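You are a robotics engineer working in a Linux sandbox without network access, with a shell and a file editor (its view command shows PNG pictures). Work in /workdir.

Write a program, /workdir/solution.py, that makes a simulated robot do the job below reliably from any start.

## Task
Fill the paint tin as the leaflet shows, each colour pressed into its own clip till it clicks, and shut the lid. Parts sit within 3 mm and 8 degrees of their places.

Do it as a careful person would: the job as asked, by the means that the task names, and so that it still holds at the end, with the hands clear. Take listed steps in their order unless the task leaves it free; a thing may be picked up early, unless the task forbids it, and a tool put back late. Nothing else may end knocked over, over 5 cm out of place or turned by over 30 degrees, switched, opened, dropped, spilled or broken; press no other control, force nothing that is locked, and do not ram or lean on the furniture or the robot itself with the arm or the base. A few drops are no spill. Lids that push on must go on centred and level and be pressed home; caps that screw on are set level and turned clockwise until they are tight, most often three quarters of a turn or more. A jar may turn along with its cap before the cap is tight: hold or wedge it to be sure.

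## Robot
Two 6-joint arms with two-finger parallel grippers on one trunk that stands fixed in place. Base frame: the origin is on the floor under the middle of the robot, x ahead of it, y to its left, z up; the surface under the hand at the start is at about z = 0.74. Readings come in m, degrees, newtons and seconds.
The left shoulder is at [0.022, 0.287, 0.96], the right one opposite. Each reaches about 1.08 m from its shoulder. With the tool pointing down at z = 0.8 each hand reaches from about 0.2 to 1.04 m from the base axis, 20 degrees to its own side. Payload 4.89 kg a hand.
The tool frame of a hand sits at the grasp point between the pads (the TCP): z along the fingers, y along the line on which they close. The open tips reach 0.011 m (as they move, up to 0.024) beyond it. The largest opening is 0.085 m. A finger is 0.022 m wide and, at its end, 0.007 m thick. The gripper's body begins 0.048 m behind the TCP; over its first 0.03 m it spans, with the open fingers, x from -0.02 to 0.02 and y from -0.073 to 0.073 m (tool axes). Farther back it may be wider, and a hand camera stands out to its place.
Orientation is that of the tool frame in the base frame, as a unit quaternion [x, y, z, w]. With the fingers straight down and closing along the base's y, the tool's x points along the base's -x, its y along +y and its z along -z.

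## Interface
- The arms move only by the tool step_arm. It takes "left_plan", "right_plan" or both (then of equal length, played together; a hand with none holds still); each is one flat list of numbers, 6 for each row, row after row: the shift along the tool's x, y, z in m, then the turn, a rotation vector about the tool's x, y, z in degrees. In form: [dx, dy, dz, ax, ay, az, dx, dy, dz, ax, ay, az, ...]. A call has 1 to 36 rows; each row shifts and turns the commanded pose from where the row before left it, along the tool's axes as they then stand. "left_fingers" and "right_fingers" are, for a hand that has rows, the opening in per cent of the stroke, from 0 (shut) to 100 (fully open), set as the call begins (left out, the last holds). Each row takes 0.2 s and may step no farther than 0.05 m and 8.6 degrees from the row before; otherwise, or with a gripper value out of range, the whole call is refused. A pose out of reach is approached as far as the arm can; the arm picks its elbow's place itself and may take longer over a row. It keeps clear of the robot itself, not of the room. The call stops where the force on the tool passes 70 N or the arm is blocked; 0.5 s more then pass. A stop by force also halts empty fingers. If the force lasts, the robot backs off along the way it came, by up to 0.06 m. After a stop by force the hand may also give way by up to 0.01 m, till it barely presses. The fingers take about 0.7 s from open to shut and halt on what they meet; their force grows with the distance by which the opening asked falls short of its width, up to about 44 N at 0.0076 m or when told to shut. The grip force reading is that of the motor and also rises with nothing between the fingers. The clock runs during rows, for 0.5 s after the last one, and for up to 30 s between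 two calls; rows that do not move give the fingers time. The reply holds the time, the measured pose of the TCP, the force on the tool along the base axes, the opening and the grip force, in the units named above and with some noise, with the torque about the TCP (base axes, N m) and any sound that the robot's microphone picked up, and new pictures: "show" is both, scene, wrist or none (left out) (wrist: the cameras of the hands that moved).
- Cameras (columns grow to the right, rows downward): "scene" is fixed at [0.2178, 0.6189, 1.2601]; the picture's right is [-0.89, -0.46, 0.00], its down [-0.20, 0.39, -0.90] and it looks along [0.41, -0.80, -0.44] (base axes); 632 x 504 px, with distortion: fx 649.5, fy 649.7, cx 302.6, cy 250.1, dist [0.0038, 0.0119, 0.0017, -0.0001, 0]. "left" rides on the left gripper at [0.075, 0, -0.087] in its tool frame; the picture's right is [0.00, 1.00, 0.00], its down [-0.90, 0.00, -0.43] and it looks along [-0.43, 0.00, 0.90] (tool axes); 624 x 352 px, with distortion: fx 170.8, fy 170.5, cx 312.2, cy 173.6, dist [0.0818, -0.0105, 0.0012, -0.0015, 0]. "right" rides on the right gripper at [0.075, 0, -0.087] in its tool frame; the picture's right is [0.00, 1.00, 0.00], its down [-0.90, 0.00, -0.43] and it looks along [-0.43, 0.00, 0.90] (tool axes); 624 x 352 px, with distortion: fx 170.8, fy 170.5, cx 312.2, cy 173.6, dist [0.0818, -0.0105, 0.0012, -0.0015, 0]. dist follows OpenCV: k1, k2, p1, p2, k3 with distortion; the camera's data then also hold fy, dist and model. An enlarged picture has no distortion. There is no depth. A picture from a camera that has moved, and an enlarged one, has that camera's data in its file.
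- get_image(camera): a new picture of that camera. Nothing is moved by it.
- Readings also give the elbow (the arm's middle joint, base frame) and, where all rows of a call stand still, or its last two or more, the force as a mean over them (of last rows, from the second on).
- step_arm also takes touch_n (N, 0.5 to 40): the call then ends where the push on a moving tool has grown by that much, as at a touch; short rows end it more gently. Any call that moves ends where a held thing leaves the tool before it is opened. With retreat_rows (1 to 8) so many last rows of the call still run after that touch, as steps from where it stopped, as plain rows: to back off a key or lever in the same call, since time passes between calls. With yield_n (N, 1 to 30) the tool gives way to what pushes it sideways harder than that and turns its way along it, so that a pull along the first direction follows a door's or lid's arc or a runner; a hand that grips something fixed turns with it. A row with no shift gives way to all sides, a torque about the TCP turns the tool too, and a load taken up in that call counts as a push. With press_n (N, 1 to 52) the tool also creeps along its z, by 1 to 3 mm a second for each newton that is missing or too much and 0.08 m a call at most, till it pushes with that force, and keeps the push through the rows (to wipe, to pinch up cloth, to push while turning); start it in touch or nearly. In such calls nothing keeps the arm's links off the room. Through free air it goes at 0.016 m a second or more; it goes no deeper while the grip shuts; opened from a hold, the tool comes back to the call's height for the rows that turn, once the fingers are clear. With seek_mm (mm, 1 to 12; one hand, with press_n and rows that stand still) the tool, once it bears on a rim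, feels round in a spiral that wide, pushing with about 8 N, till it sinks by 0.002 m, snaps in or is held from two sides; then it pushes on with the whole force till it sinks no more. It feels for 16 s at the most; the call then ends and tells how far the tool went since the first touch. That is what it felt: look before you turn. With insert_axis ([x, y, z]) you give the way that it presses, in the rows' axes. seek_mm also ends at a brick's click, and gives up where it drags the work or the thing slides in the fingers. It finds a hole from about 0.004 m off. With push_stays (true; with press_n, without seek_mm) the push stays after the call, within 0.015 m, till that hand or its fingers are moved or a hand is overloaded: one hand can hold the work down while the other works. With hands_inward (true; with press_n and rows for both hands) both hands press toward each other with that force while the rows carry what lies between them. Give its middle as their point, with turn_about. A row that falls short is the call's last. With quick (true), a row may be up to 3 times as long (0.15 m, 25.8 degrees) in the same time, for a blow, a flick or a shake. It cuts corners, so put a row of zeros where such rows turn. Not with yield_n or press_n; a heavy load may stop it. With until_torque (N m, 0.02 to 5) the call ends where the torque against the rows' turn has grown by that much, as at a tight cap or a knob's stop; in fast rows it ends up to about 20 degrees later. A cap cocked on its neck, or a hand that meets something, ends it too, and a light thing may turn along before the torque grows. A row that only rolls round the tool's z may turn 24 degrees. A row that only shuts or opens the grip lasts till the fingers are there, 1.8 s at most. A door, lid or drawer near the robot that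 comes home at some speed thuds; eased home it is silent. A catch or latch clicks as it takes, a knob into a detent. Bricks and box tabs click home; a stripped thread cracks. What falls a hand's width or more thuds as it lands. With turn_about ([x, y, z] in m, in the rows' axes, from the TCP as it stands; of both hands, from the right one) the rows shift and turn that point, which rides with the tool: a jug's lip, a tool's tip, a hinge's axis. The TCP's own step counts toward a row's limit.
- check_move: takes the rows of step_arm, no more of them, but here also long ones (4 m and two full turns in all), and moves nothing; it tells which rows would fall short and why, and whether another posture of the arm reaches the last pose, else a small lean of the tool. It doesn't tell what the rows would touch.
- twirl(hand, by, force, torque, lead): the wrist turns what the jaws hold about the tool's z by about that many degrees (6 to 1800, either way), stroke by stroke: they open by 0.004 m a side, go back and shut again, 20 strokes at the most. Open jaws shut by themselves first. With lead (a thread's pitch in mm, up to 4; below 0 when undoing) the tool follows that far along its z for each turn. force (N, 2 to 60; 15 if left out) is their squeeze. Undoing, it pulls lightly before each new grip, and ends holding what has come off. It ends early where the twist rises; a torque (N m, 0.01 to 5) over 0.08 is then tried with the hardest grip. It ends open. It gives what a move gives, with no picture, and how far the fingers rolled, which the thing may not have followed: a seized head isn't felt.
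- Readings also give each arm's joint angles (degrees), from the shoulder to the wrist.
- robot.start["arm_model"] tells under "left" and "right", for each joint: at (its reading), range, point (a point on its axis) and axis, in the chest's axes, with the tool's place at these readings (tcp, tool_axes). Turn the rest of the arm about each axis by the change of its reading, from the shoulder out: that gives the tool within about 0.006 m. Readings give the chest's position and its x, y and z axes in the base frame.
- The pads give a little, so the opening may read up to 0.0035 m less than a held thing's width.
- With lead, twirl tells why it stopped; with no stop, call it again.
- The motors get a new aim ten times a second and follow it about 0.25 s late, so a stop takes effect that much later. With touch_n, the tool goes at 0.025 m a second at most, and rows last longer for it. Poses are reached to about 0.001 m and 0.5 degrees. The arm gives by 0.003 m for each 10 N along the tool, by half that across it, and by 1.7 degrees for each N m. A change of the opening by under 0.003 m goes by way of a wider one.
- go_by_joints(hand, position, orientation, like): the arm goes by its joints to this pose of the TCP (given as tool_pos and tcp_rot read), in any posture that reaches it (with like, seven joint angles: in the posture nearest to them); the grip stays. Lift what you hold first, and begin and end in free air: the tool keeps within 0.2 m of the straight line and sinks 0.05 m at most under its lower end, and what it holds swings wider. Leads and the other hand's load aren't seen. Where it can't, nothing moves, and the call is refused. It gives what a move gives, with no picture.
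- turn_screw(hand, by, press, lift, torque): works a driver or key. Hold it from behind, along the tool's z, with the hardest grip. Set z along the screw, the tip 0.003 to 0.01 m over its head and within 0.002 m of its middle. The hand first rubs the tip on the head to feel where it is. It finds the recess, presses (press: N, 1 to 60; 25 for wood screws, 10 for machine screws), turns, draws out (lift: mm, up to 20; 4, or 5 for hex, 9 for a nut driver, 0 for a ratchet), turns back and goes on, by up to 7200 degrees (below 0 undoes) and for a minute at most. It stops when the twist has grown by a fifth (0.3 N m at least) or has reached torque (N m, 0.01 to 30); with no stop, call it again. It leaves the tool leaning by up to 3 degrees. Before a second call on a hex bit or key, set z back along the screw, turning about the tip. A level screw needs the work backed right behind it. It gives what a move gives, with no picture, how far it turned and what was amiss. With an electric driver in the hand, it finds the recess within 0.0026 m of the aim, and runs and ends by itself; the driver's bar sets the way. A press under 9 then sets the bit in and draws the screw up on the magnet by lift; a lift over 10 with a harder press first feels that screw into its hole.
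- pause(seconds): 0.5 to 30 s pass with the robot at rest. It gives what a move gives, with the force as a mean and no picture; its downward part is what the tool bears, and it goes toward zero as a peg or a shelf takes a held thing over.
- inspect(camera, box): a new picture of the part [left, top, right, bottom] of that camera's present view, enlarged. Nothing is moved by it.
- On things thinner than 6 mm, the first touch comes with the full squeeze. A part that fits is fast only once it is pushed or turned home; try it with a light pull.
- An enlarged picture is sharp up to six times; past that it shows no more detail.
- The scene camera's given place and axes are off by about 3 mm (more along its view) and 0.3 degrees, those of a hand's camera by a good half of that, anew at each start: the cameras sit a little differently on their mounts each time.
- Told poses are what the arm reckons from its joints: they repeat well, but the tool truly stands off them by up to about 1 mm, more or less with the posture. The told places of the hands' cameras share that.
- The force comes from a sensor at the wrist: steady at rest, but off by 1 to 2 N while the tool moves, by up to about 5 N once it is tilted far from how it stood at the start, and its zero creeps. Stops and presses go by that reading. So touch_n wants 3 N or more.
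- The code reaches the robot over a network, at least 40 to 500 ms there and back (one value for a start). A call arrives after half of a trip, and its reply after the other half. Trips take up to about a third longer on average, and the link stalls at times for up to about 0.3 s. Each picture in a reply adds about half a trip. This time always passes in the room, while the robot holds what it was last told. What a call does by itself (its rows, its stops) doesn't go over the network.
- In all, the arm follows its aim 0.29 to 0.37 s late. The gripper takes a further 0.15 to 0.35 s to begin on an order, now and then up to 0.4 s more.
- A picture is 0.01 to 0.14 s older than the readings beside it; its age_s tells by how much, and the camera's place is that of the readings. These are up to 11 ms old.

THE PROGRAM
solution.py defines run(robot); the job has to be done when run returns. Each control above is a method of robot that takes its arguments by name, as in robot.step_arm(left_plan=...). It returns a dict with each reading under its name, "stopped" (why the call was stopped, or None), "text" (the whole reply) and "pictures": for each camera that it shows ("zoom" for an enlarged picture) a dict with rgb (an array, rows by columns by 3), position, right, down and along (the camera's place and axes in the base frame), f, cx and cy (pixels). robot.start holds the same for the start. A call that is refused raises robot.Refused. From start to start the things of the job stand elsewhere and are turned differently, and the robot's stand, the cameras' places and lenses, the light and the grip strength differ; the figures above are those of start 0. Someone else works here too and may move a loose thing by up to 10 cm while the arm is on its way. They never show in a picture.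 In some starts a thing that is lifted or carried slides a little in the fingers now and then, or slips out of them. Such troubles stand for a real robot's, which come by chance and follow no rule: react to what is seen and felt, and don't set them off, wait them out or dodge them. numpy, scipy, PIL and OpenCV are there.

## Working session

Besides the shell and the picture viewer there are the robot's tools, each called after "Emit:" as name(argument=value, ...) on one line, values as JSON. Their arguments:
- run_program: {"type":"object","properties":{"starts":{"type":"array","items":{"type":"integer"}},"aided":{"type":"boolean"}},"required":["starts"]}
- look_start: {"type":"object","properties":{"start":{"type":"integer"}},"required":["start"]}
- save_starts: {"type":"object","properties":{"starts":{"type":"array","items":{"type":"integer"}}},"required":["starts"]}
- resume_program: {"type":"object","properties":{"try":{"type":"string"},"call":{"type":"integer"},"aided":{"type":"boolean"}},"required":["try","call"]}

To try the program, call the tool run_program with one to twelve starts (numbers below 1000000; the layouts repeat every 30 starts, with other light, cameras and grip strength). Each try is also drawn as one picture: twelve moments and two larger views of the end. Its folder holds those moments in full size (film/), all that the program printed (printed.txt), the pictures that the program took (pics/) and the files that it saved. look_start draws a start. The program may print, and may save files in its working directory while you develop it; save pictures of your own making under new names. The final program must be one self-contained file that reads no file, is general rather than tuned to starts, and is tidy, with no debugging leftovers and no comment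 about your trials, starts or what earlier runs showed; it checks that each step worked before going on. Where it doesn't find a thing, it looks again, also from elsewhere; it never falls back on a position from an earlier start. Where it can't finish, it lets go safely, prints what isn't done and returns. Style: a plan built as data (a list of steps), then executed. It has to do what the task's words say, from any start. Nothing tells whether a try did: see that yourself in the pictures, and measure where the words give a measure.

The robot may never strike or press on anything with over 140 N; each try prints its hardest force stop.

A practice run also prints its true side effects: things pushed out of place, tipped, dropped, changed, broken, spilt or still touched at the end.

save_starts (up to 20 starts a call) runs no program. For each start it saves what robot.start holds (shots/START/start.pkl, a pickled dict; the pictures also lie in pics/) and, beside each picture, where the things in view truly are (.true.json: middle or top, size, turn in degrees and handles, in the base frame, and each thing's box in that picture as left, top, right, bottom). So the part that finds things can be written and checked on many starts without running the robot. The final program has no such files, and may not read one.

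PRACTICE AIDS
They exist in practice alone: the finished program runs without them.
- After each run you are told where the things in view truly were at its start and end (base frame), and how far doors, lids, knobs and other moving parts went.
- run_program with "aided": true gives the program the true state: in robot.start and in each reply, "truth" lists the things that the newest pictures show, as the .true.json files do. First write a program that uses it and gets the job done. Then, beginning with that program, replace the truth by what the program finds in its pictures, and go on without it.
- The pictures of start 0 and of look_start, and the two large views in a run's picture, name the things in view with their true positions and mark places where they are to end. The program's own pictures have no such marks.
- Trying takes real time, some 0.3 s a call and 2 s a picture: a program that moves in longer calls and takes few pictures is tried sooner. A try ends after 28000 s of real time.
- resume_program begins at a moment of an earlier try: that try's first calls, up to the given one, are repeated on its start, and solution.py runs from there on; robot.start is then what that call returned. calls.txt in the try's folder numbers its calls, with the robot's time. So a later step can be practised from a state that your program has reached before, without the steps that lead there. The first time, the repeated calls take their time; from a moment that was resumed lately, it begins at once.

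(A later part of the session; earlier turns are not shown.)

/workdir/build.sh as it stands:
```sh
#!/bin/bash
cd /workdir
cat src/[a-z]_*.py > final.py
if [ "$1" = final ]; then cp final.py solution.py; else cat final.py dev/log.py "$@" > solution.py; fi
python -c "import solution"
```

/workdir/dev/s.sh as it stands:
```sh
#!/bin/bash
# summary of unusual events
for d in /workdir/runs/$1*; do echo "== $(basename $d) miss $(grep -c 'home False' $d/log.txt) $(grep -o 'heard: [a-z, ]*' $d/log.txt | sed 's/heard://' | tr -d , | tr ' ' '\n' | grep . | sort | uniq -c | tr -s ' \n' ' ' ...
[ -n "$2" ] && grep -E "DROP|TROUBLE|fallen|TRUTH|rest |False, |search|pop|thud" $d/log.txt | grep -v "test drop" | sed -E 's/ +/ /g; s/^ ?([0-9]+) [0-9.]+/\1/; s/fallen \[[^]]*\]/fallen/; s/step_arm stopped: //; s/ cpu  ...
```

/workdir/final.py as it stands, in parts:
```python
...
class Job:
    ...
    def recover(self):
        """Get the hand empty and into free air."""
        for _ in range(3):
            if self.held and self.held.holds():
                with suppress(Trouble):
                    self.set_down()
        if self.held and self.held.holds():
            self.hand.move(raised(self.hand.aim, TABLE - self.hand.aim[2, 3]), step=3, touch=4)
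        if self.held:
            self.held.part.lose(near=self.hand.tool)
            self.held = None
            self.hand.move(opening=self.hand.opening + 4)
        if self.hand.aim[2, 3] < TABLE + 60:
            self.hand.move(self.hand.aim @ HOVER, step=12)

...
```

```bash
cd /workdir; sed -i 's/self.held.part.lose(near=self.hand.tool)/self.held.part.lose(near=self.hand.earlier)/' src/f_job.py; ./build.sh dev/e9.py; grep -n earlier final.py
```

```text
844:        self.aim = self.tool = self.earlier = self.told_tool()
939:        self.earlier = piece[max(row - 3, 0)]  # the arm runs on by so many rows before it notices a loss
1751:            self.held.part.lose(near=self.hand.earlier)
```

Emit:
run_program(starts=[84,69,13], aided=true)

```text
start 84: the program ran to its end; ended at 1412 s after 624 calls; force stops 0; side effects: none; picture: runs/026_start84/film.png
truly, at the start (base frame, m): paint tin middle [0.617, -0.149, 0.747], turned -88.0 degrees; travel brush middle [0.515, -0.068, 0.754], turned -90.0 degrees; dabbing pad middle [0.438, -0.06, 0.747], turned -140.0 degrees; water dipper middle [0.745, -0.336, 0.747], turned 81.0 degrees; watercolour block middle [0.732, -0.249, 0.746], turned -104.0 degrees; watercolour block middle [0.386, -0.168, 0.746], turned -30.0 degrees; watercolour block middle [0.52, -0.228, 0.746], turned 84.0 degrees; watercolour block middle [0.733, 0.036, 0.746], turned 9.0 degrees; watercolour block middle [0.564, 0.114, 0.746], turned -135.0 degrees; watercolour block middle [0.733, -0.423, 0.746], turned 154.0 degrees; watercolour block middle [0.561, 0.026, 0.746], turned -33.0 degrees; watercolour block middle [0.602, -0.328, 0.746], turned -74.0 degrees; watercolour block middle [0.537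, -0.3, 0.746], turned -179.0 degrees; watercolour block middle [0.494, -0.322, 0.746], turned -167.0 degrees; watercolour block middle [0.666, 0.1, 0.746], turned 171.0 degrees; watercolour block middle [0.594, -0.393, 0.746], turned -83.0 degrees
truly, at the end (base frame, m): paint tin middle [0.62, -0.148, 0.747], turned -88.0 degrees; travel brush middle [0.62, -0.131, 0.752], turned -87.0 degrees; dabbing pad middle [0.651, -0.218, 0.752], turned 92.0 degrees; water dipper middle [0.592, -0.22, 0.753], turned 12.0 degrees; watercolour block middle [0.651, -0.073, 0.752], turned 92.0 degrees; watercolour block middle [0.651, -0.095, 0.752], turned 92.0 degrees; watercolour block middle [0.652, -0.118, 0.752], turned 92.0 degrees; watercolour block middle [0.653, -0.14, 0.752], turned 91.0 degrees; watercolour block middle [0.653, -0.162, 0.752], turned -89.0 degrees; watercolour block middle [0.654, -0.185, 0.752], turned 92.0 degrees; watercolour block middle [0.585, -0.075, 0.752], turned 92.0 degrees; watercolour block middle [0.585, -0.097, 0.752], turned 92.0 degrees; watercolour block middle [0.586, -0.119, 0.752], turned -88.0 degrees; watercolour block middle [0.587, -0.142, 0.752], turned -89.0 degrees; watercolour block middle [0.587, -0.164, 0.752], turned 92.0 degrees; watercolour block middle [0.588, -0.187, 0.752], turned -88.0 degrees
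yellow: test drop; trying again
teal: test drop; trying again
green: it is not where it was; trying again
green: test drop; trying again
grey: test drop; trying again
dipper: test drop; trying again
pad: test drop; trying again
brush: test drop; trying again

start 69: the program ran to its end; ended at 1789 s after 807 calls; force stops 0; side effects: none; picture: runs/026_start69/film.png
truly, at the start (base frame, m): paint tin middle [0.753, -0.155, 0.747], turned 159.0 degrees; travel brush middle [0.576, -0.075, 0.754], turned -118.0 degrees; dabbing pad middle [0.801, 0.095, 0.747], turned -99.0 degrees; water dipper middle [0.472, -0.007, 0.747], turned 124.0 degrees; watercolour block middle [0.6, -0.307, 0.746], turned 67.0 degrees; watercolour block middle [0.61, 0.056, 0.746], turned 100.0 degrees; watercolour block middle [0.694, -0.353, 0.746], turned -21.0 degrees; watercolour block middle [0.7, 0.015, 0.746], turned 27.0 degrees; watercolour block middle [0.707, 0.152, 0.746], turned -176.0 degrees; watercolour block middle [0.709, -0.464, 0.746], turned -17.0 degrees; watercolour block middle [0.66, 0.08, 0.746], turned -100.0 degrees; watercolour block middle [0.775, -0.345, 0.746], turned -74.0 degrees; watercolour block middle [0.772, 0.199, 0.746], turned 105.0 degrees; watercolour block middle [0.729, -0.276, 0.746], turned -174.0 degrees; watercolour block middle [0.562, 0.108, 0.746], turned -163.0 degrees; watercolour block middle [0.585, -0.181, 0.746], turned 145.0 degrees
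truly, at the end (base frame, m): paint tin middle [0.753, -0.154, 0.747], turned 159.0 degrees; travel brush middle [0.766, -0.159, 0.752], turned 159.0 degrees; dabbing pad middle [0.675, -0.156, 0.752], turned 159.0 degrees; water dipper middle [0.697, -0.101, 0.753], turned -124.0 degrees; watercolour block middle [0.81, -0.212, 0.752], turned -21.0 degrees; watercolour block middle [0.789, -0.204, 0.752], turned -21.0 degrees; watercolour block middle [0.768, -0.196, 0.752], turned -21.0 degrees; watercolour block middle [0.747, -0.188, 0.752], turned -21.0 degrees; watercolour block middle [0.726, -0.18, 0.752], turned 159.0 degrees; watercolour block middle [0.705, -0.172, 0.752], turned 159.0 degrees; watercolour block middle [0.834, -0.15, 0.752], turned 159.0 degrees; watercolour block middle [0.792, -0.134, 0.752], turned 159.0 degrees; watercolour block middle [0.75, -0.118, 0.752], turned 159.0 degrees; watercolour block middle [0.729, -0.11, 0.752], turned -21.0 degrees
truly, parts that move: paint tin lid turns from 0 (shut) to 112 (open) degrees: 112 at the start, 69.1 to 112 on the way, 69.1 at the end
red: test drop; trying again
pink: test drop; trying again
purple: test drop; trying again
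blue: test drop; trying again
teal: test drop; trying again
green: test drop; trying again
brown: test drop; trying again
pad: test drop; trying again

start 13: the program ran to its end; ended at 1115 s after 558 calls; force stops 0; side effects: none; picture: runs/026_start13/film.png
truly, at the start (base frame, m): paint tin middle [0.694, -0.134, 0.747], turned -82.0 degrees; travel brush middle [0.578, -0.118, 0.754], turned -100.0 degrees; dabbing pad middle [0.552, 0.091, 0.747], turned -50.0 degrees; water dipper middle [0.542, -0.282, 0.747], turned 57.0 degrees; watercolour block middle [0.461, -0.039, 0.746], turned -29.0 degrees; watercolour block middle [0.613, 0.195, 0.746], turned -179.0 degrees; watercolour block middle [0.415, -0.261, 0.746], turned 167.0 degrees; watercolour block middle [0.573, -0.023, 0.746], turned -80.0 degrees; watercolour block middle [0.652, -0.306, 0.746], turned -111.0 degrees; watercolour block middle [0.572, -0.345, 0.746], turned -79.0 degrees; watercolour block middle [0.634, 0.027, 0.746], turned 71.0 degrees; watercolour block middle [0.491, -0.194, 0.746], turned -7.0 degrees; watercolour block middle [0.405, 0.033, 0.746], turned -154.0 degrees; watercolour block middle [0.819, -0.274, 0.746], turned 78.0 degrees; watercolour block middle [0.449, -0.085, 0.746], turned -86.0 degrees; watercolour block middle [0.8, -0.318, 0.746], turned -118.0 degrees
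truly, at the end (base frame, m): paint tin middle [0.692, -0.136, 0.747], turned -82.0 degrees; travel brush middle [0.69, -0.121, 0.752], turned -83.0 degrees; dabbing pad middle [0.731, -0.203, 0.752], turned -82.0 degrees; water dipper middle [0.672, -0.21, 0.753], turned -32.0 degrees; watercolour block middle [0.715, -0.058, 0.752], turned 97.0 degrees; watercolour block middle [0.718, -0.08, 0.752], turned -82.0 degrees; watercolour block middle [0.721, -0.102, 0.752], turned -82.0 degrees; watercolour block middle [0.724, -0.124, 0.752], turned -82.0 degrees; watercolour block middle [0.727, -0.147, 0.752], turned -82.0 degrees; watercolour block middle [0.73, -0.169, 0.752], turned -83.0 degrees; watercolour block middle [0.65, -0.067, 0.752], turned 98.0 degrees; watercolour block middle [0.653, -0.089, 0.752], turned 97.0 degrees; watercolour block middle [0.656, -0.111, 0.752], turned -82.0 degrees; watercolour block middle [0.659, -0.133, 0.752], turned 98.0 degrees; watercolour block middle [0.662, -0.155, 0.752], turned -83.0 degrees; watercolour block middle [0.665, -0.178, 0.752], turned 98.0 degrees
purple: test drop; trying again
blue: test drop; trying again
green: test drop; trying again
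brown: test drop; trying again
grey: test drop; trying again
black: test drop; trying again
dipper: test drop; trying again
brush: test drop; trying again
```

```bash
cd /workdir; dev/s.sh 026 v; grep -h height runs/026*/log.txt | awk '{print $NF}' | sort -n | tr '\n' ' '
```

```text
== 026_start13 miss 0  12 snap  lid 24.4  ight True [-1.04 -0.13 -0.27] 
10 search 400
121 DROP purple -0.16
169 DROP blue -0.41
236 DROP green -0.2
303 DROP brown -0.24
351 DROP grey -0.64
399 DROP black -0.45
410 fallen score 0.94 [ 666.97 -176.15 752.62] tilt 10
411 TRUTH err [-1.03 0.85 -0.38] tilt 8 in tin [ 38. -30. 13.] seated False
411 pick (black, right, np.float64(30.000000000000004), lean 15, False, 105, rest 1)
431 fallen score 0.99 [ 574.39 -224.52 746.79] tilt 1
432 TRUTH err [-1.61 0.48 -0.15] tilt 0 in tin [ 73. -128. 6.] seated False
465 DROP dipper 0.9
475 fallen score 1.01 [ 671.35 -210.44 752.62] tilt 2
476 TRUTH err [-0.65 -0.44 -0.38] tilt 0 in tin [ 73. -30. 13.] seated True
509 DROP brush -0.01
520 fallen score 0.90 [ 689.33 -120.05 752.07] tilt 1
521 TRUTH err [-0.67 0.95 0.25] tilt 11 in tin [-15. -0. 12.] seated True
== 026_start69 miss 8  12 snap  lid 24.5  ight True [-1.07 -0.21 -0.48] eft True [-0.4  -0.36 -4.66] 
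10 search 400
88 DROP red -0.07
99 fallen score 1.02 [ 769.37 -193.57 753.42] tilt 11
100 TRUTH err [0.37 0.43 0.42] tilt 8 in tin [-29. 30. 13.] seated False
100 pick (red, right, np.float64(30.0), lean 0, False, 84, rest 1)
120 fallen score 1.01 [749.56 -24.46 746.1 ] tilt 9
121 TRUTH err [-0.44 0.54 -0.15] tilt 0 in tin [ 50. -120. 6.] seated False
154 DROP pink 0.6
165 fallen score 0.94 [ 751.85 -173.68 754.28] tilt 7
166 TRUTH err [ 0.85 -0.68 -0.72] tilt 0 in tin [-6. 18. 14.] seated False
166 pick (pink, right, np.float64(30.0), lean 0, False, 57, rest 1)
186 fallen score 0.99 [749.7 -24.53 746.37] tilt 8
187 TRUTH err [ 0.7 0.47 -0.15] tilt 0 in tin [ 50. -120. 6.] seated False
220 DROP purple 0.65
231 fallen score 0.94 [ 734.48 -165.33 756.22] tilt 24
232 TRUTH err [-0.52 -0.33 -0.78] tilt 20 in tin [13. 16. 16.] seated False
232 pick (purple, right, np.float64(30.000000000000004), lean 21, False, 161, rest 1)
252 fallen score 1.02 [750.57 -23.73 746.55] tilt 1
253 TRUTH err [ 0.57 0.27 -0.15] tilt 0 in tin [ 49. -121. 6.] seated False
272 pick (blue, right, 19.0, lean 20, False, 120, None)
300 DROP blue 0.33
311 fallen score 0.97 [ 707.53 -164.72 753.89] tilt 9
312 TRUTH err [-0.47 0.28 -0.11] tilt 9 in tin [38. 26. 14.] seated False
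312 pick (blue, right, np.float64(30.0), lean 15, False, 68, rest 1)
332 fallen score 1.03 [725.88 -25.13 746.56] tilt 2
333 TRUTH err [-0.12 -0.13 -0.15] tilt 0 in tin [ 71. -111. 6.] seated False
367 DROP teal -0.41
416 DROP green 0.97
496 pick (brown, right, 30, lean 30, False, 158, None)
522 DROP brown -0.04
660 DROP pad 0.06
672 fallen score 0.73 [ 678.96 -151.22 756.79] tilt 2
673 TRUTH err [-0.04 -0.22 0.79] tilt 0 in tin [70. 24. 17.] seated False
673 pick (pad, right, np.float64(34.0), lean 0, False, 28, rest 1)
693 fallen score 0.74 [750.43 -24.32 746.62] tilt 1
694 TRUTH err [ 0.43 -0.32 0. ] tilt 0 in tin [ 49. -120. 7.] seated False
== 026_start84 miss 1  12 snap  lid 23.9  ight True [ 1.52 -0.54  0.21] 
11 search 400
51 pick (yellow, right, 19.0, lean 20, False, 122, None)
78 DROP yellow 0.98
88 fallen score 1.00 [633.05 -91.72 754.6 ] tilt 4
89 TRUTH err [ 1.05 -0.72 -0.4 ] tilt 0 in tin [-58. 18. 15.] seated False
89 pick (yellow, right, np.float64(19.000000000000007), lean 15, False, 70, rest 1)
109 fallen score 1.00 [626.06 -0.32 744.89] tilt 2
110 TRUTH err [ 1.06 -1.32 -0.15] tilt 0 in tin [-150. 14. 6.] seated False
238 DROP teal 0.08
275 TROUBLE pick it is not where it was
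284 fallen score 0.95 [ 668.75 -374.46 745.7 ] tilt 3
285 TRUTH err [ 0.75 0.54 -0.15] tilt 0 in tin [228. 44. 6.] seated False
299 DROP green -0.24
386 DROP grey 0.21
397 fallen score 0.88 [ 595.96 -163.21 754.39] tilt 5
398 TRUTH err [ 0.96 -1.21 -0.61] tilt 0 in tin [ 14. -25. 14.] seated False
398 pick (grey, right, np.float64(30.000000000000004), lean 30, False, 67, rest 1)
418 fallen score 1.00 [ 499.81 -174.89 746.19] tilt 5
419 TRUTH err [-0.19 -0.89 -0.15] tilt 0 in tin [ 23. -121. 6.] seated False
471 DROP dipper 0.75
481 fallen score 1.04 [ 591.93 -221.03 753.7 ] tilt 2
482 TRUTH err [-0.07 -1.03 0.7 ] tilt 0 in tin [ 71. -30. 14.] seated True
496 DROP pad 0.82
506 fallen score 0.77 [ 635.31 -219.81 756.1 ] tilt 10
507 TRUTH err [ 0.31 -0.81 0.1 ] tilt 12 in tin [71. 13. 16.] seated False
507 pick (pad, right, np.float64(26.000000000000004), lean 15, False, 95, rest 1)
527 fallen score 0.75 [ 624.75 -300.46 746.77] tilt 2
528 TRUTH err [ 0.75 -0.46 0. ] tilt 0 in tin [152. 0. 7.] seated False
569 DROP brush 0.27
580 fallen score 0.91 [ 620.14 -132.35 752.38] tilt 0
581 TRUTH err [ 0.14 -1.35 0.34] tilt 11 in tin [-16. 0. 12.] seated True
-0.54 -0.46 -0.45 -0.45 -0.45 -0.44 -0.42 -0.41 -0.40 -0.40 -0.40 -0.39 -0.39 -0.39 -0.39 -0.39 -0.36 -0.36 -0.35 -0.35 -0.35 -0.33 -0.33 -0.33 -0.33 -0.33 -0.33 -0.32 -0.32 -0.32 -0.32 -0.32 -0.32 -0.31 -0.31 -0.31 -0.30 -0.30 -0.30 -0.30 -0.28 -0.28 -0.26 -0.26 -0.25 -0.24 -0.24 -0.22 -0.22 -0.22 -0.22 -0.21 -0.21 -0.21 -0.21 -0.20 -0.20 -0.20 -0.19 -0.19 -0.18 -0.18 -0.18 -0.17 -0.17 -0.17 -0.17 -0.17 -0.16 -0.16 -0.16 -0.16 -0.16 -0.16 -0.16 -0.16 -0.15 -0.15 -0.15 -0.15 -0.15 -0.14 -0.14 -0.14 -0.14 -0.14 -0.14 -0.13 -0.13 -0.13 -0.12 -0.12 -0.12 -0.12 -0.12 -0.12 -0.11 -0.11 -0.11 -0.11 -0.10 -0.10 -0.10 -0.10 -0.09 -0.09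 -0.09 -0.09 -0.09 -0.09 -0.09 -0.09 -0.09 -0.09 -0.09 -0.09 -0.09 -0.09 -0.09 -0.09 -0.08 -0.08 -0.08 -0.08 -0.08 -0.08 -0.07 -0.07 -0.07 -0.07 -0.07 -0.07 -0.06 -0.06 -0.06 -0.06 -0.06 -0.06 -0.05 -0.05 -0.05 -0.05 -0.04 -0.04 -0.04 -0.04 -0.03 -0.03 -0.03 -0.03 -0.03 -0.02 -0.02 -0.02 -0.01 -0.01 -0.00 0.00 inf inf inf inf inf inf inf inf inf inf inf inf inf inf inf 0.01 0.01 0.01 0.01 0.03 0.07 0.07 0.08 0.09 0.09 0.09 0.09 0.10 0.10 0.11 0.13 0.15 0.15 0.15 0.17 0.17 0.17 0.20 0.20 0.21 0.22 0.23 0.27 0.65 0.72 0.74 0.80 0.87 0.87 0.93 0.93 1.00 1.01 1.07 1.07 1.12 1.13 1.15 1.17 1.26 1.31 1.32 1.57 
```

View /workdir/runs/026_start69/film.png

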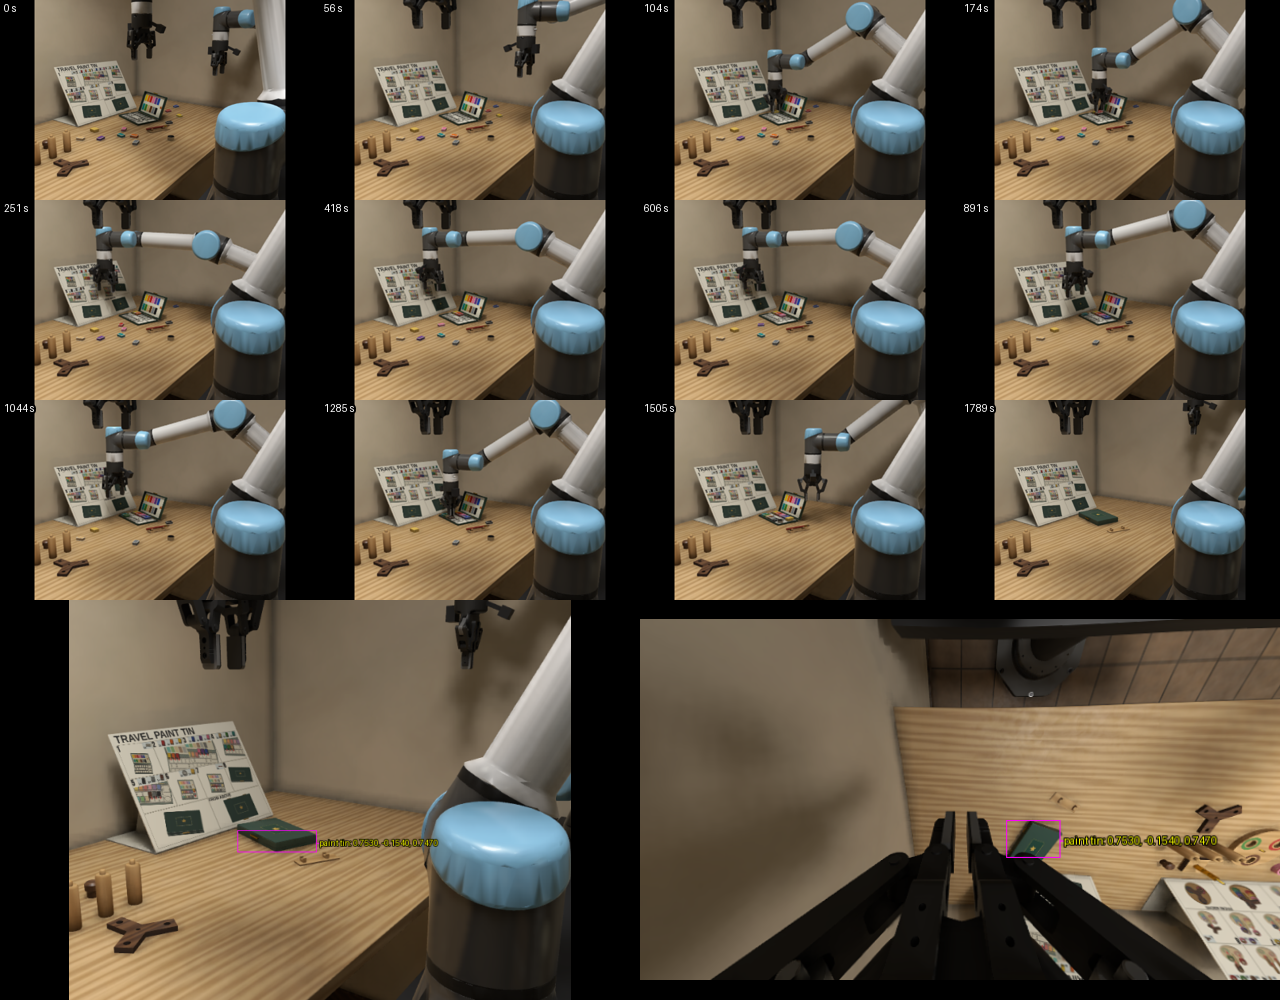

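```bash
cd /workdir; grep -nE "home False|inf$|TROUBLE|pressed|swing_lid" runs/026_start69/log.txt | cut -c1-150 | head -70; grep -nE "home False|inf$" runs/026_start84/log.txt runs/026_start13/log.txt | cut -c1-150
```

```text
125:  88  177.3 TROUBLE insert test drop
133:  99  195.6     height red inf
144: 120  258.1     height red inf
204: 154  332.8 TROUBLE insert test drop
212: 165  354.3     height pink inf
223: 186  418.3     height pink inf
283: 220  494.5 TROUBLE insert test drop
291: 231  516.1     height purple inf
302: 252  588.8     height purple inf
378: 300  701.2 TROUBLE insert test drop
386: 311  721.2     height blue inf
397: 332  787.2     height blue inf
457: 367  867.9 TROUBLE insert test drop
476: 392  919.7   pressed 0.2570870535987524
516: 416  977.8 TROUBLE insert test drop
539: 440 1030.8   pressed 0.2570870535987524
585: 471 1098.9 swing_lid 68.0 cpu 229
603: 491 1157.7 swing_lid 112.0 cpu 230
647: 522 1232.1 TROUBLE insert test drop
673: 547 1291.6   pressed 0.05708705359859323
747: 591 1381.1   home False [ 0.64 -0.2   2.99  0.06 -0.06 -0.16]
761: 599 1393.0   home False [ 0.29 -0.01  3.09  0.11 -0.05  0.37]
788: 626 1441.2   home False [ 0.35 -0.51  2.09  0.14 -0.16 -0.06]
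794: 634 1452.6   home False [ 0.78  0.32  1.99 -0.26  0.11 -0.04]
813: 660 1493.1 TROUBLE insert test drop
844: 709 1622.6   home False [-0.03 -0.2   3.55  0.03  0.07  0.11]
850: 717 1633.9   home False [-0.12  0.25  3.45  0.03  0.07 -0.01]
856: 725 1645.0   home False [-0.2  -0.15  3.25  0.03  0.08 -0.04]
862: 733 1656.4   home False [0.43 0.01 3.55 0.03 0.08 0.06]
922: 795 1735.8 swing_lid 0 cpu 293
runs/026_start84/log.txt:92:  88  211.5     height yellow inf
runs/026_start84/log.txt:104: 109  275.7     height yellow inf
runs/026_start84/log.txt:358: 284  637.8     height green inf
runs/026_start84/log.txt:522: 397  887.1     height grey inf
runs/026_start84/log.txt:533: 418  955.1     height grey inf
runs/026_start84/log.txt:659: 543 1247.6   home False [ 0.68 -0.17  3.34 -0.11 -0.11 -0.34]
runs/026_start13/log.txt:578: 410  783.1     height black inf
runs/026_start13/log.txt:589: 431  852.9     height black inf
```

```bash
cd /workdir; sed -n '725,875p' runs/026_start69/log.txt | grep -v "  free" | sed -E 's/ +/ /g' | cut -c1-190
```

```text
 582 1358.7 measure check_hold block q [1. 1.] [ 585.28 -180.18 740.5 144.92 0.09] d [ 0.37 -0.41 2.5 -0. 0. -0.15]
 582 1358.7 measure check_hold block q [1. 0.54] [ 588.88 -183.49 736.01 144.88 0.09] d [-4.48 0.25 0.01 0. 0. -0.18]
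 582 1358.7 measure check_hold block q [1. 1.] [ 585.28 -180.18 740.5 144.92 0.09] d [ 0.37 -0.41 -1.5 -0. 0. -0.15]
 583 1361.8 opening 30.0
 583 1361.8 insert cpu 247
 586 1372.2 measure check_tin tin q [0.88 0.86] [ 753.25 -154.58 740. 158.87 0. ] d [-0.02 -0.16 0. 0. 0. 0.12]
 587 1372.2 measure check_hold block q [1. 1.] [ 730.99 -111.35 771.96 -21.7 0.12] d [ 0.06 0.02 0. -0. -0. -0.1 ]
 587 1372.2 measure check_hold block q [1. 1.] [ 731.39 -111.5 772.41 -21.66 0.12] d [ 0.49 0.02 0.44 -0. 0. -0.06]
 587 1372.2 measure check_hold block q [1. 1.] [ 731.39 -111.5 772.41 -21.66 0.12] d [ 0.49 0.02 2.44 -0. -0. -0.06]
 587 1372.2 measure check_hold block q [1. 1.] [ 731.39 -111.5 772.41 -21.66 0.12] d [ 0.49 0.02 4.44 0. -0. -0.06]
 587 1372.2 measure check_hold block q [1. 1.] [ 731.39 -111.5 772.41 -21.66 0.12] d [ 0.49 0.02 -1.56 0. 0. -0.06]
 588 1375.5 press_home cpu 249
 591 1381.1 step_arm stopped: 8 (right hand): TOUCH as was asked; the commanded pose now lies on the row's line, as far along as the tool g [] [ 734.2 -112. 779.2] [-0.9, 0.8, 0.1] 0.03
 591 1381.1 home False [ 0.64 -0.2 2.99 0.06 -0.06 -0.16]
 594 1384.2 measure check_tin tin q [0.9 0.85] [ 753.19 -154.8 740. 158.87 0. ] d [-0.03 0.22 0. 0. 0. 0. ]
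 595 1384.2 measure check_hold block q [1. 1.] [ 729.53 -110.14 771.78 -20.73 0.39] d [-0.09 -0.03 0. -0. -0. -0.03]
 595 1384.2 measure check_hold block q [1. 1.] [ 729.95 -110.29 772.23 -20.69 0.39] d [ 0.35 -0.03 0.46 -0. -0. 0.01]
 595 1384.2 measure check_hold block q [1. 1.] [ 729.95 -110.29 772.23 -20.69 0.39] d [ 0.35 -0.03 2.46 -0. 0. 0.01]
 595 1384.2 measure check_hold block q [0.97 0.5 ] [ 723.95 -109.02 766.66 -20.69 0.39] d [-5.69 -0.93 -1.15 -0. 0. 0.01]
 595 1384.2 measure check_hold block q [1. 1.] [ 729.95 -110.29 772.23 -20.69 0.39] d [ 0.35 -0.03 -1.54 -0. -0. 0.01]
 596 1387.4 press_home cpu 250
 599 1393.0 step_arm stopped: 8 (right hand): TOUCH as was asked; the commanded pose now lies on the row's line, as far along as the tool g [] [ 733.9 -111.9 779.3] [-0.7, 0.7, 0.7] 0.03
 599 1393.0 home False [ 0.29 -0.01 3.09 0.11 -0.05 0.37]
 602 1396.2 measure check_tin tin q [0.87 0.86] [ 752.88 -154.77 740. 158.86 0. ] d [ 0.3 0.08 0. 0. 0. -0.01]
 603 1396.2 measure check_hold block q [1. 1.] [ 729.9 -111.03 771.31 -21.24 0.33] d [-0. -0. 0. -0. -0. -0.01]
 603 1396.2 measure check_hold block q [1. 1.] [ 730.32 -111.19 771.77 -21.2 0.33] d [ 0.44 0. 0.46 -0. -0. 0.03]
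 603 1396.2 measure check_hold block q [1. 1.] [ 730.32 -111.19 771.77 -21.2 0.33] d [ 0.44 0. 2.46 -0. -0. 0.03]
 603 1396.2 measure check_hold block q [1. 1.] [ 730.32 -111.19 771.77 -21.2 0.33] d [ 0.44 0. 4.46 -0. 0. 0.03]
 603 1396.2 measure check_hold block q [1. 1.] [ 730.32 -111.19 771.77 -21.2 0.33] d [ 0.44 0. -1.54 -0. -0. 0.03]
 604 1399.4 press_home cpu 251
 607 1406.2 step_arm stopped: 12 (right hand): TOUCH as was asked; the commanded pose now lies on the row's line, as far along as the tool ['heard: snap'] [ 731.7 -110.9 775.9] [-0.8, 0.6, 0
 607 1406.2 home True [-0.79 0.28 -0.3 0.16 0.07 -0.2 ]
 611 1411.9 fit dipper cpu 251
 611 1411.9 pick ('dipper', 'right', 28, 'lean 0', True, 5, None) cpu 252
 614 1419.5 measure confirm dipper q [1. 1.] [472.15 -7.2 740. 45. 0. ] d [-0.21 0.22 0. 0. 0. 0. ]
 618 1425.3 measure check_hold dipper q [0.97 0.8 ] [472.25 -7.06 740. 44.92 0.04] d [ 0.16 0.33 0. -0. 0. 0. ]
 619 1427.7 opening 27.5
 619 1427.7 insert cpu 252
 621 1433.2 measure check_tin tin q [0.96 0.93] [ 752.77 -154.74 740. 158.96 0. ] d [0.12 0.01 0. 0. 0. 0.1 ]
 622 1433.2 measure check_hold dipper q [1. 0.8] [ 696.93 -100.11 773.3 158.99 0.31] d [ 0.02 0.04 0. 0. -0. 0. ]
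 623 1435.6 press_home cpu 252
 626 1441.2 step_arm stopped: 9 (right hand): TOUCH as was asked; the commanded pose now lies on the row's line, as far along as the tool g [] [ 696.2 -100.1 778.3] [-0.9, 0.7, 0.4] 0.0273
 626 1441.2 home False [ 0.35 -0.51 2.09 0.14 -0.16 -0.06]
 629 1444.4 measure check_tin tin q [0.91 0.93] [ 752.75 -154.73 740. 158.95 0. ] d [ 0.02 -0. 0. 0. 0. -0.02]
 630 1444.4 measure check_hold dipper q [1. 0.88] [ 696.8 -101.43 771.48 158.97 0.56] d [ 0.26 -0.07 0. 0. -0. 0. ]
 631 1447.0 press_home cpu 253
 634 1452.6 step_arm stopped: 9 (right hand): TOUCH as was asked; the commanded pose now lies on the row's line, as far along as the tool g [] [ 695.5 -101. 778.2] [-0.6, 0.7, 0.7] 0.0273
 634 1452.6 home False [ 0.78 0.32 1.99 -0.26 0.11 -0.04]
 637 1455.7 measure check_tin tin q [0.92 0.95] [ 752.6 -154.75 740. 158.94 0. ] d [ 0.13 0.07 0. 0. 0. -0.01]
 638 1455.7 measure check_hold dipper q [1. 0.91] [ 697.36 -101.36 771.52 158.95 0.21] d [ 0.04 0.03 0. -0. 0. 0. ]
 639 1458.1 press_home cpu 253
 642 1464.4 step_arm stopped: 12 (right hand): TOUCH as was asked; the commanded pose now lies on the row's line, as far along as the tool [] [ 695.2 -100.8 776.6] [-0.8, 0.3, 0.2] 0.0273
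 642 1464.4 home True [ 0.01 0.22 0.3 -0.24 -0.01 -0.04]
 646 1468.9 measure shows_in_seat dipper q [0.97 0.94] [ 696.37 -101.11 745.5 158.94 0. ] d [-0.25 0.16 0. 0. 0. 0. ]
 646 1468.9 fit pad cpu 253
 646 1468.9 pick ('pad', 'right', 34, 'lean 0', True, 5, None) cpu 253
 649 1474.9 measure confirm pad q [1. 1.] [800.34 95.17 740. 80.98 0. ] d [0.11 0.6 0. 0. 0. 0.03]
 653 1480.6 measure check_hold pad q [1. 0.96] [800.4 95.58 740. 81.12 0.25] d [ 0.41 -0.2 0. -0. 0. 0.05]
 654 1483.0 opening 34.0
 654 1483.0 insert cpu 254
 656 1487.1 measure check_tin tin q [0.91 0.89] [ 752.74 -154.61 740. 158.97 0. ] d [-0.08 -0.18 0. 0. 0. 0.03]
 657 1487.1 measure check_hold pad q [1. 1.] [ 680.95 -139.5 771.28 158.26 0.18] d [ 0.14 0.98 0. 0. 0. -0.37]
 660 1493.1 DROP pad 0.06
 660 1493.1 TROUBLE insert test drop
 660 1493.1 recover cpu 254
 662 1496.6 find_again pad cpu 254
 662 1496.6 look_closely pad cpu 254
 672 1521.1 measure look_around tin q [0.96 0.85] [ 753.06 -154.67 740. 158.96 0. ] d [-0.32 -0.05 0. 0. 0. -0.01]
 672 1521.1 measure look_around tin q [0.8 0.87] [ 752.72 -154.27 740. 158.97 0. ] d [ 0.14 -0.31 0. 0. 0. 0. ]
 672 1521.1 measure look_around tin q [0.94 0.89] [ 753.05 -154.41 740. 158.91 0. ] d [-0.22 -0.29 0. 0. 0. -0.06]
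 672 1521.1 measure look_around tin q [0.9 0.86] [ 752.82 -153.87 740. 158.99 0. ] d [ 0.2 -0.72 0. 0. 0. 0.03]
 672 1521.1 fallen [666, 668, 670, 672] score 0.73 [ 678.96 -151.22 756.79] tilt 2
 673 1521.1 TRUTH err [-0.04 -0.22 0.79] tilt 0 in tin [70. 24. 17.] seated False
 673 1521.1 pick ('pad', 'right', np.float64(34.0), 'lean 0', False, 28, 'rest 1') cpu 271
 679 1551.7 opening 34.0
 679 1551.7 set_down cpu 271
 682 1559.6 step_arm stopped: 13 (right hand): TOUCH as was asked; the commanded pose now lies on the row's line, as far along as the tool [] [749.8 -24.4 769.1] [-0.2, 0.7, 1.3] 0.034
 684 1563.1 find_again pad cpu 272
 684 1563.1 look_closely pad cpu 272
 693 1580.2 measure look_around tin q [0.9 0.92] [ 752.81 -154.45 740. 158.99 0. ] d [0.05 0.17 0. 0. 0. 0.03]
 693 1580.2 measure look_around tin q [0.56 0.81] [ 752.13 -154. 740. 158.89 0. ] d [ 0.84 -0. 0. 0. 0. -0.07]
 693 1580.2 fallen [687, 689, 691, 693] score 0.74 [750.43 -24.32 746.62] tilt 1
 694 1580.2 TRUTH err [ 0.43 -0.32 0. ] tilt 0 in tin [ 49. -120. 7.] seated False
 694 1580.2 pick ('pad', 'right', 34, 'lean 0', True, 5, None) cpu 284
 697 1598.6 measure confirm pad q [1. 1.] [750.2 -24.46 740. -19.38 0. ] d [-0.17 -0.21 0. 0. 0. -0.52]
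 701 1604.3 measure check_hold pad q [1. 0.75] [749.7 -25.49 740. -19.01 0.23] d [-0.13 -0.34 0. 0. 0. 0.32]
 702 1606.6 opening 34.0
 702 1606.6 insert cpu 284
 704 1614.5 measure check_tin tin q [0.97 0.85] [ 752.88 -154.56 740. 158.99 0. ] d [-0.51 0.16 0. 0. 0. 0.05]
 705 1614.5 measure check_hold pad q [1. 0.92] [ 681.91 -139.69 772.39 158.68 0.11] d [ 0.1 1.95 0. -0. -0. -0.29]
 706 1617.1 press_home cpu 285
 709 1622.6 step_arm stopped: 7 (right hand): TOUCH as was asked; the commanded pose now lies on the row's line, as far along as the tool g [] [ 675.1 -155.3 779.1] [0.1, 0.6, 1.2] 0.034
 709 1622.6 home False [-0.03 -0.2 3.55 0.03 0.07 0.11]
 712 1626.0 measure check_tin tin q [0.92 0.92] [ 752.93 -154.81 740. 158.95 0. ] d [-0.14 0.22 0. 0. 0. -0.03]
 713 1626.0 measure check_hold pad q [1. 0.92] [ 682.57 -138.62 772.09 158.99 0.11] d [ 0.01 -0.25 -0. -0. 0. -0.16]
 714 1628.6 press_home cpu 285
 717 1633.9 step_arm stopped: 7 (right hand): TOUCH as was asked; the commanded pose now lies on the row's line, as far along as the tool g [] [ 675. -156.1 779. ] [-0.3, 0.4, 0.8] 0.034
 717 1633.9 home False [-0.12 0.25 3.45 0.03 0.07 -0.01]
 720 1637.3 measure check_tin tin q [0.92 0.91] [ 752.91 -154.73 740. 158.96 0. ] d [ 0.05 -0.07 0. 0. 0. 0.01]
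 721 1637.3 measure check_hold pad q [1. 0.92] [ 682.23 -138.92 771.89 158.96 0.11] d [ 0.01 0.1 0. -0. 0. -0.03]
 722 1639.8 press_home cpu 286
 725 1645.0 step_arm stopped: 6 (right hand): TOUCH as was asked; the commanded pose now lies on the row's line, as far along as the tool g [] [ 674.2 -155.2 778.8] [-0.5, 0.3, 0.4] 0.034
 725 1645.0 home False [-0.2 -0.15 3.25 0.03 0.08 -0.04]
 728 1648.3 measure check_tin tin q [0.89 0.91] [ 752.77 -154.45 740. 158.98 0. ] d [ 0.24 -0.21 0. 0. 0. 0.02]
 729 1648.3 measure check_hold pad q [1. 0.92] [ 682.43 -139.22 772.19 159.1 0.09] d [ 0.01 0.06 0. 0. -0. 0.13]
 730 1650.9 press_home cpu 286
 733 1656.4 step_arm stopped: 7 (right hand): TOUCH as was asked; the commanded pose now lies on the row's line, as far along as the tool g [] [ 675.5 -155.6 779.1] [-0.8, 0.3, 0.6] 0.034
 733 1656.4 home False [0.43 0.01 3.55 0.03 0.08 0.06]
 736 1659.9 measure check_tin tin q [0.89 0.87] [ 752.78 -154.39 740. 158.99 0. ] d [ 0.01 -0.06 0. 0. 0. 0.01]
 737 1659.9 measure check_hold pad q [1. 0.83] [ 682.91 -138.69 771.91 159.01 0.08] d [-0.01 -0.06 0. -0. 0. -0.1 ]
 738 1662.5 press_home cpu 287
 741 1668.8 step_arm stopped: 10 (right hand): TOUCH as was asked; the commanded pose now lies on the row's line, as far along as the tool [] [ 674.6 -155.9 775.6] [-0.1, 0.6, 0.1] 0.034
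 741 1668.8 home True [ 0.04 -0.39 0.05 0.03 0.08 -0.04]
 745 1673.9 measure shows_in_seat pad q [0.96 1. ] [ 674.49 -155.99 745.5 158.41 0. ] d [ 0.51 -0.43 0. 0. 0. -0.58]
 745 1673.9 fit brush cpu 287
 745 1673.9 pick ('brush', 'right', 9.0, 'lean 0', True, 1, None) cpu 287
 748 1680.8 measure confirm brush q [1. 0.79] [ 583.77 -60.16 749.9 -118.35 0. ] d [ 0.2 -0.39 0. 0. 0. -0.04]
 752 1686.7 measure check_hold brush q [1. 0.72] [ 583.63 -59.76 749.9 -118.74 0.06] d [-0.28 0.1 0. 0. 0. -0.33]
 753 1689.2 opening 8.9
```

```bash
cd /workdir; ./build.sh; tail -3 solution.py
```

```text
for _n in 'find_tin map_room calibrate search pick set_down insert press_home fit swing_lid shut_lid park press secure_clips recover lid_height review look_closely find_again'.split():
    if hasattr(Job,_n): _wrap(_n)
PLAN=[(a,getattr(Job,b.__name__),c) for a,b,c in PLAN]
```

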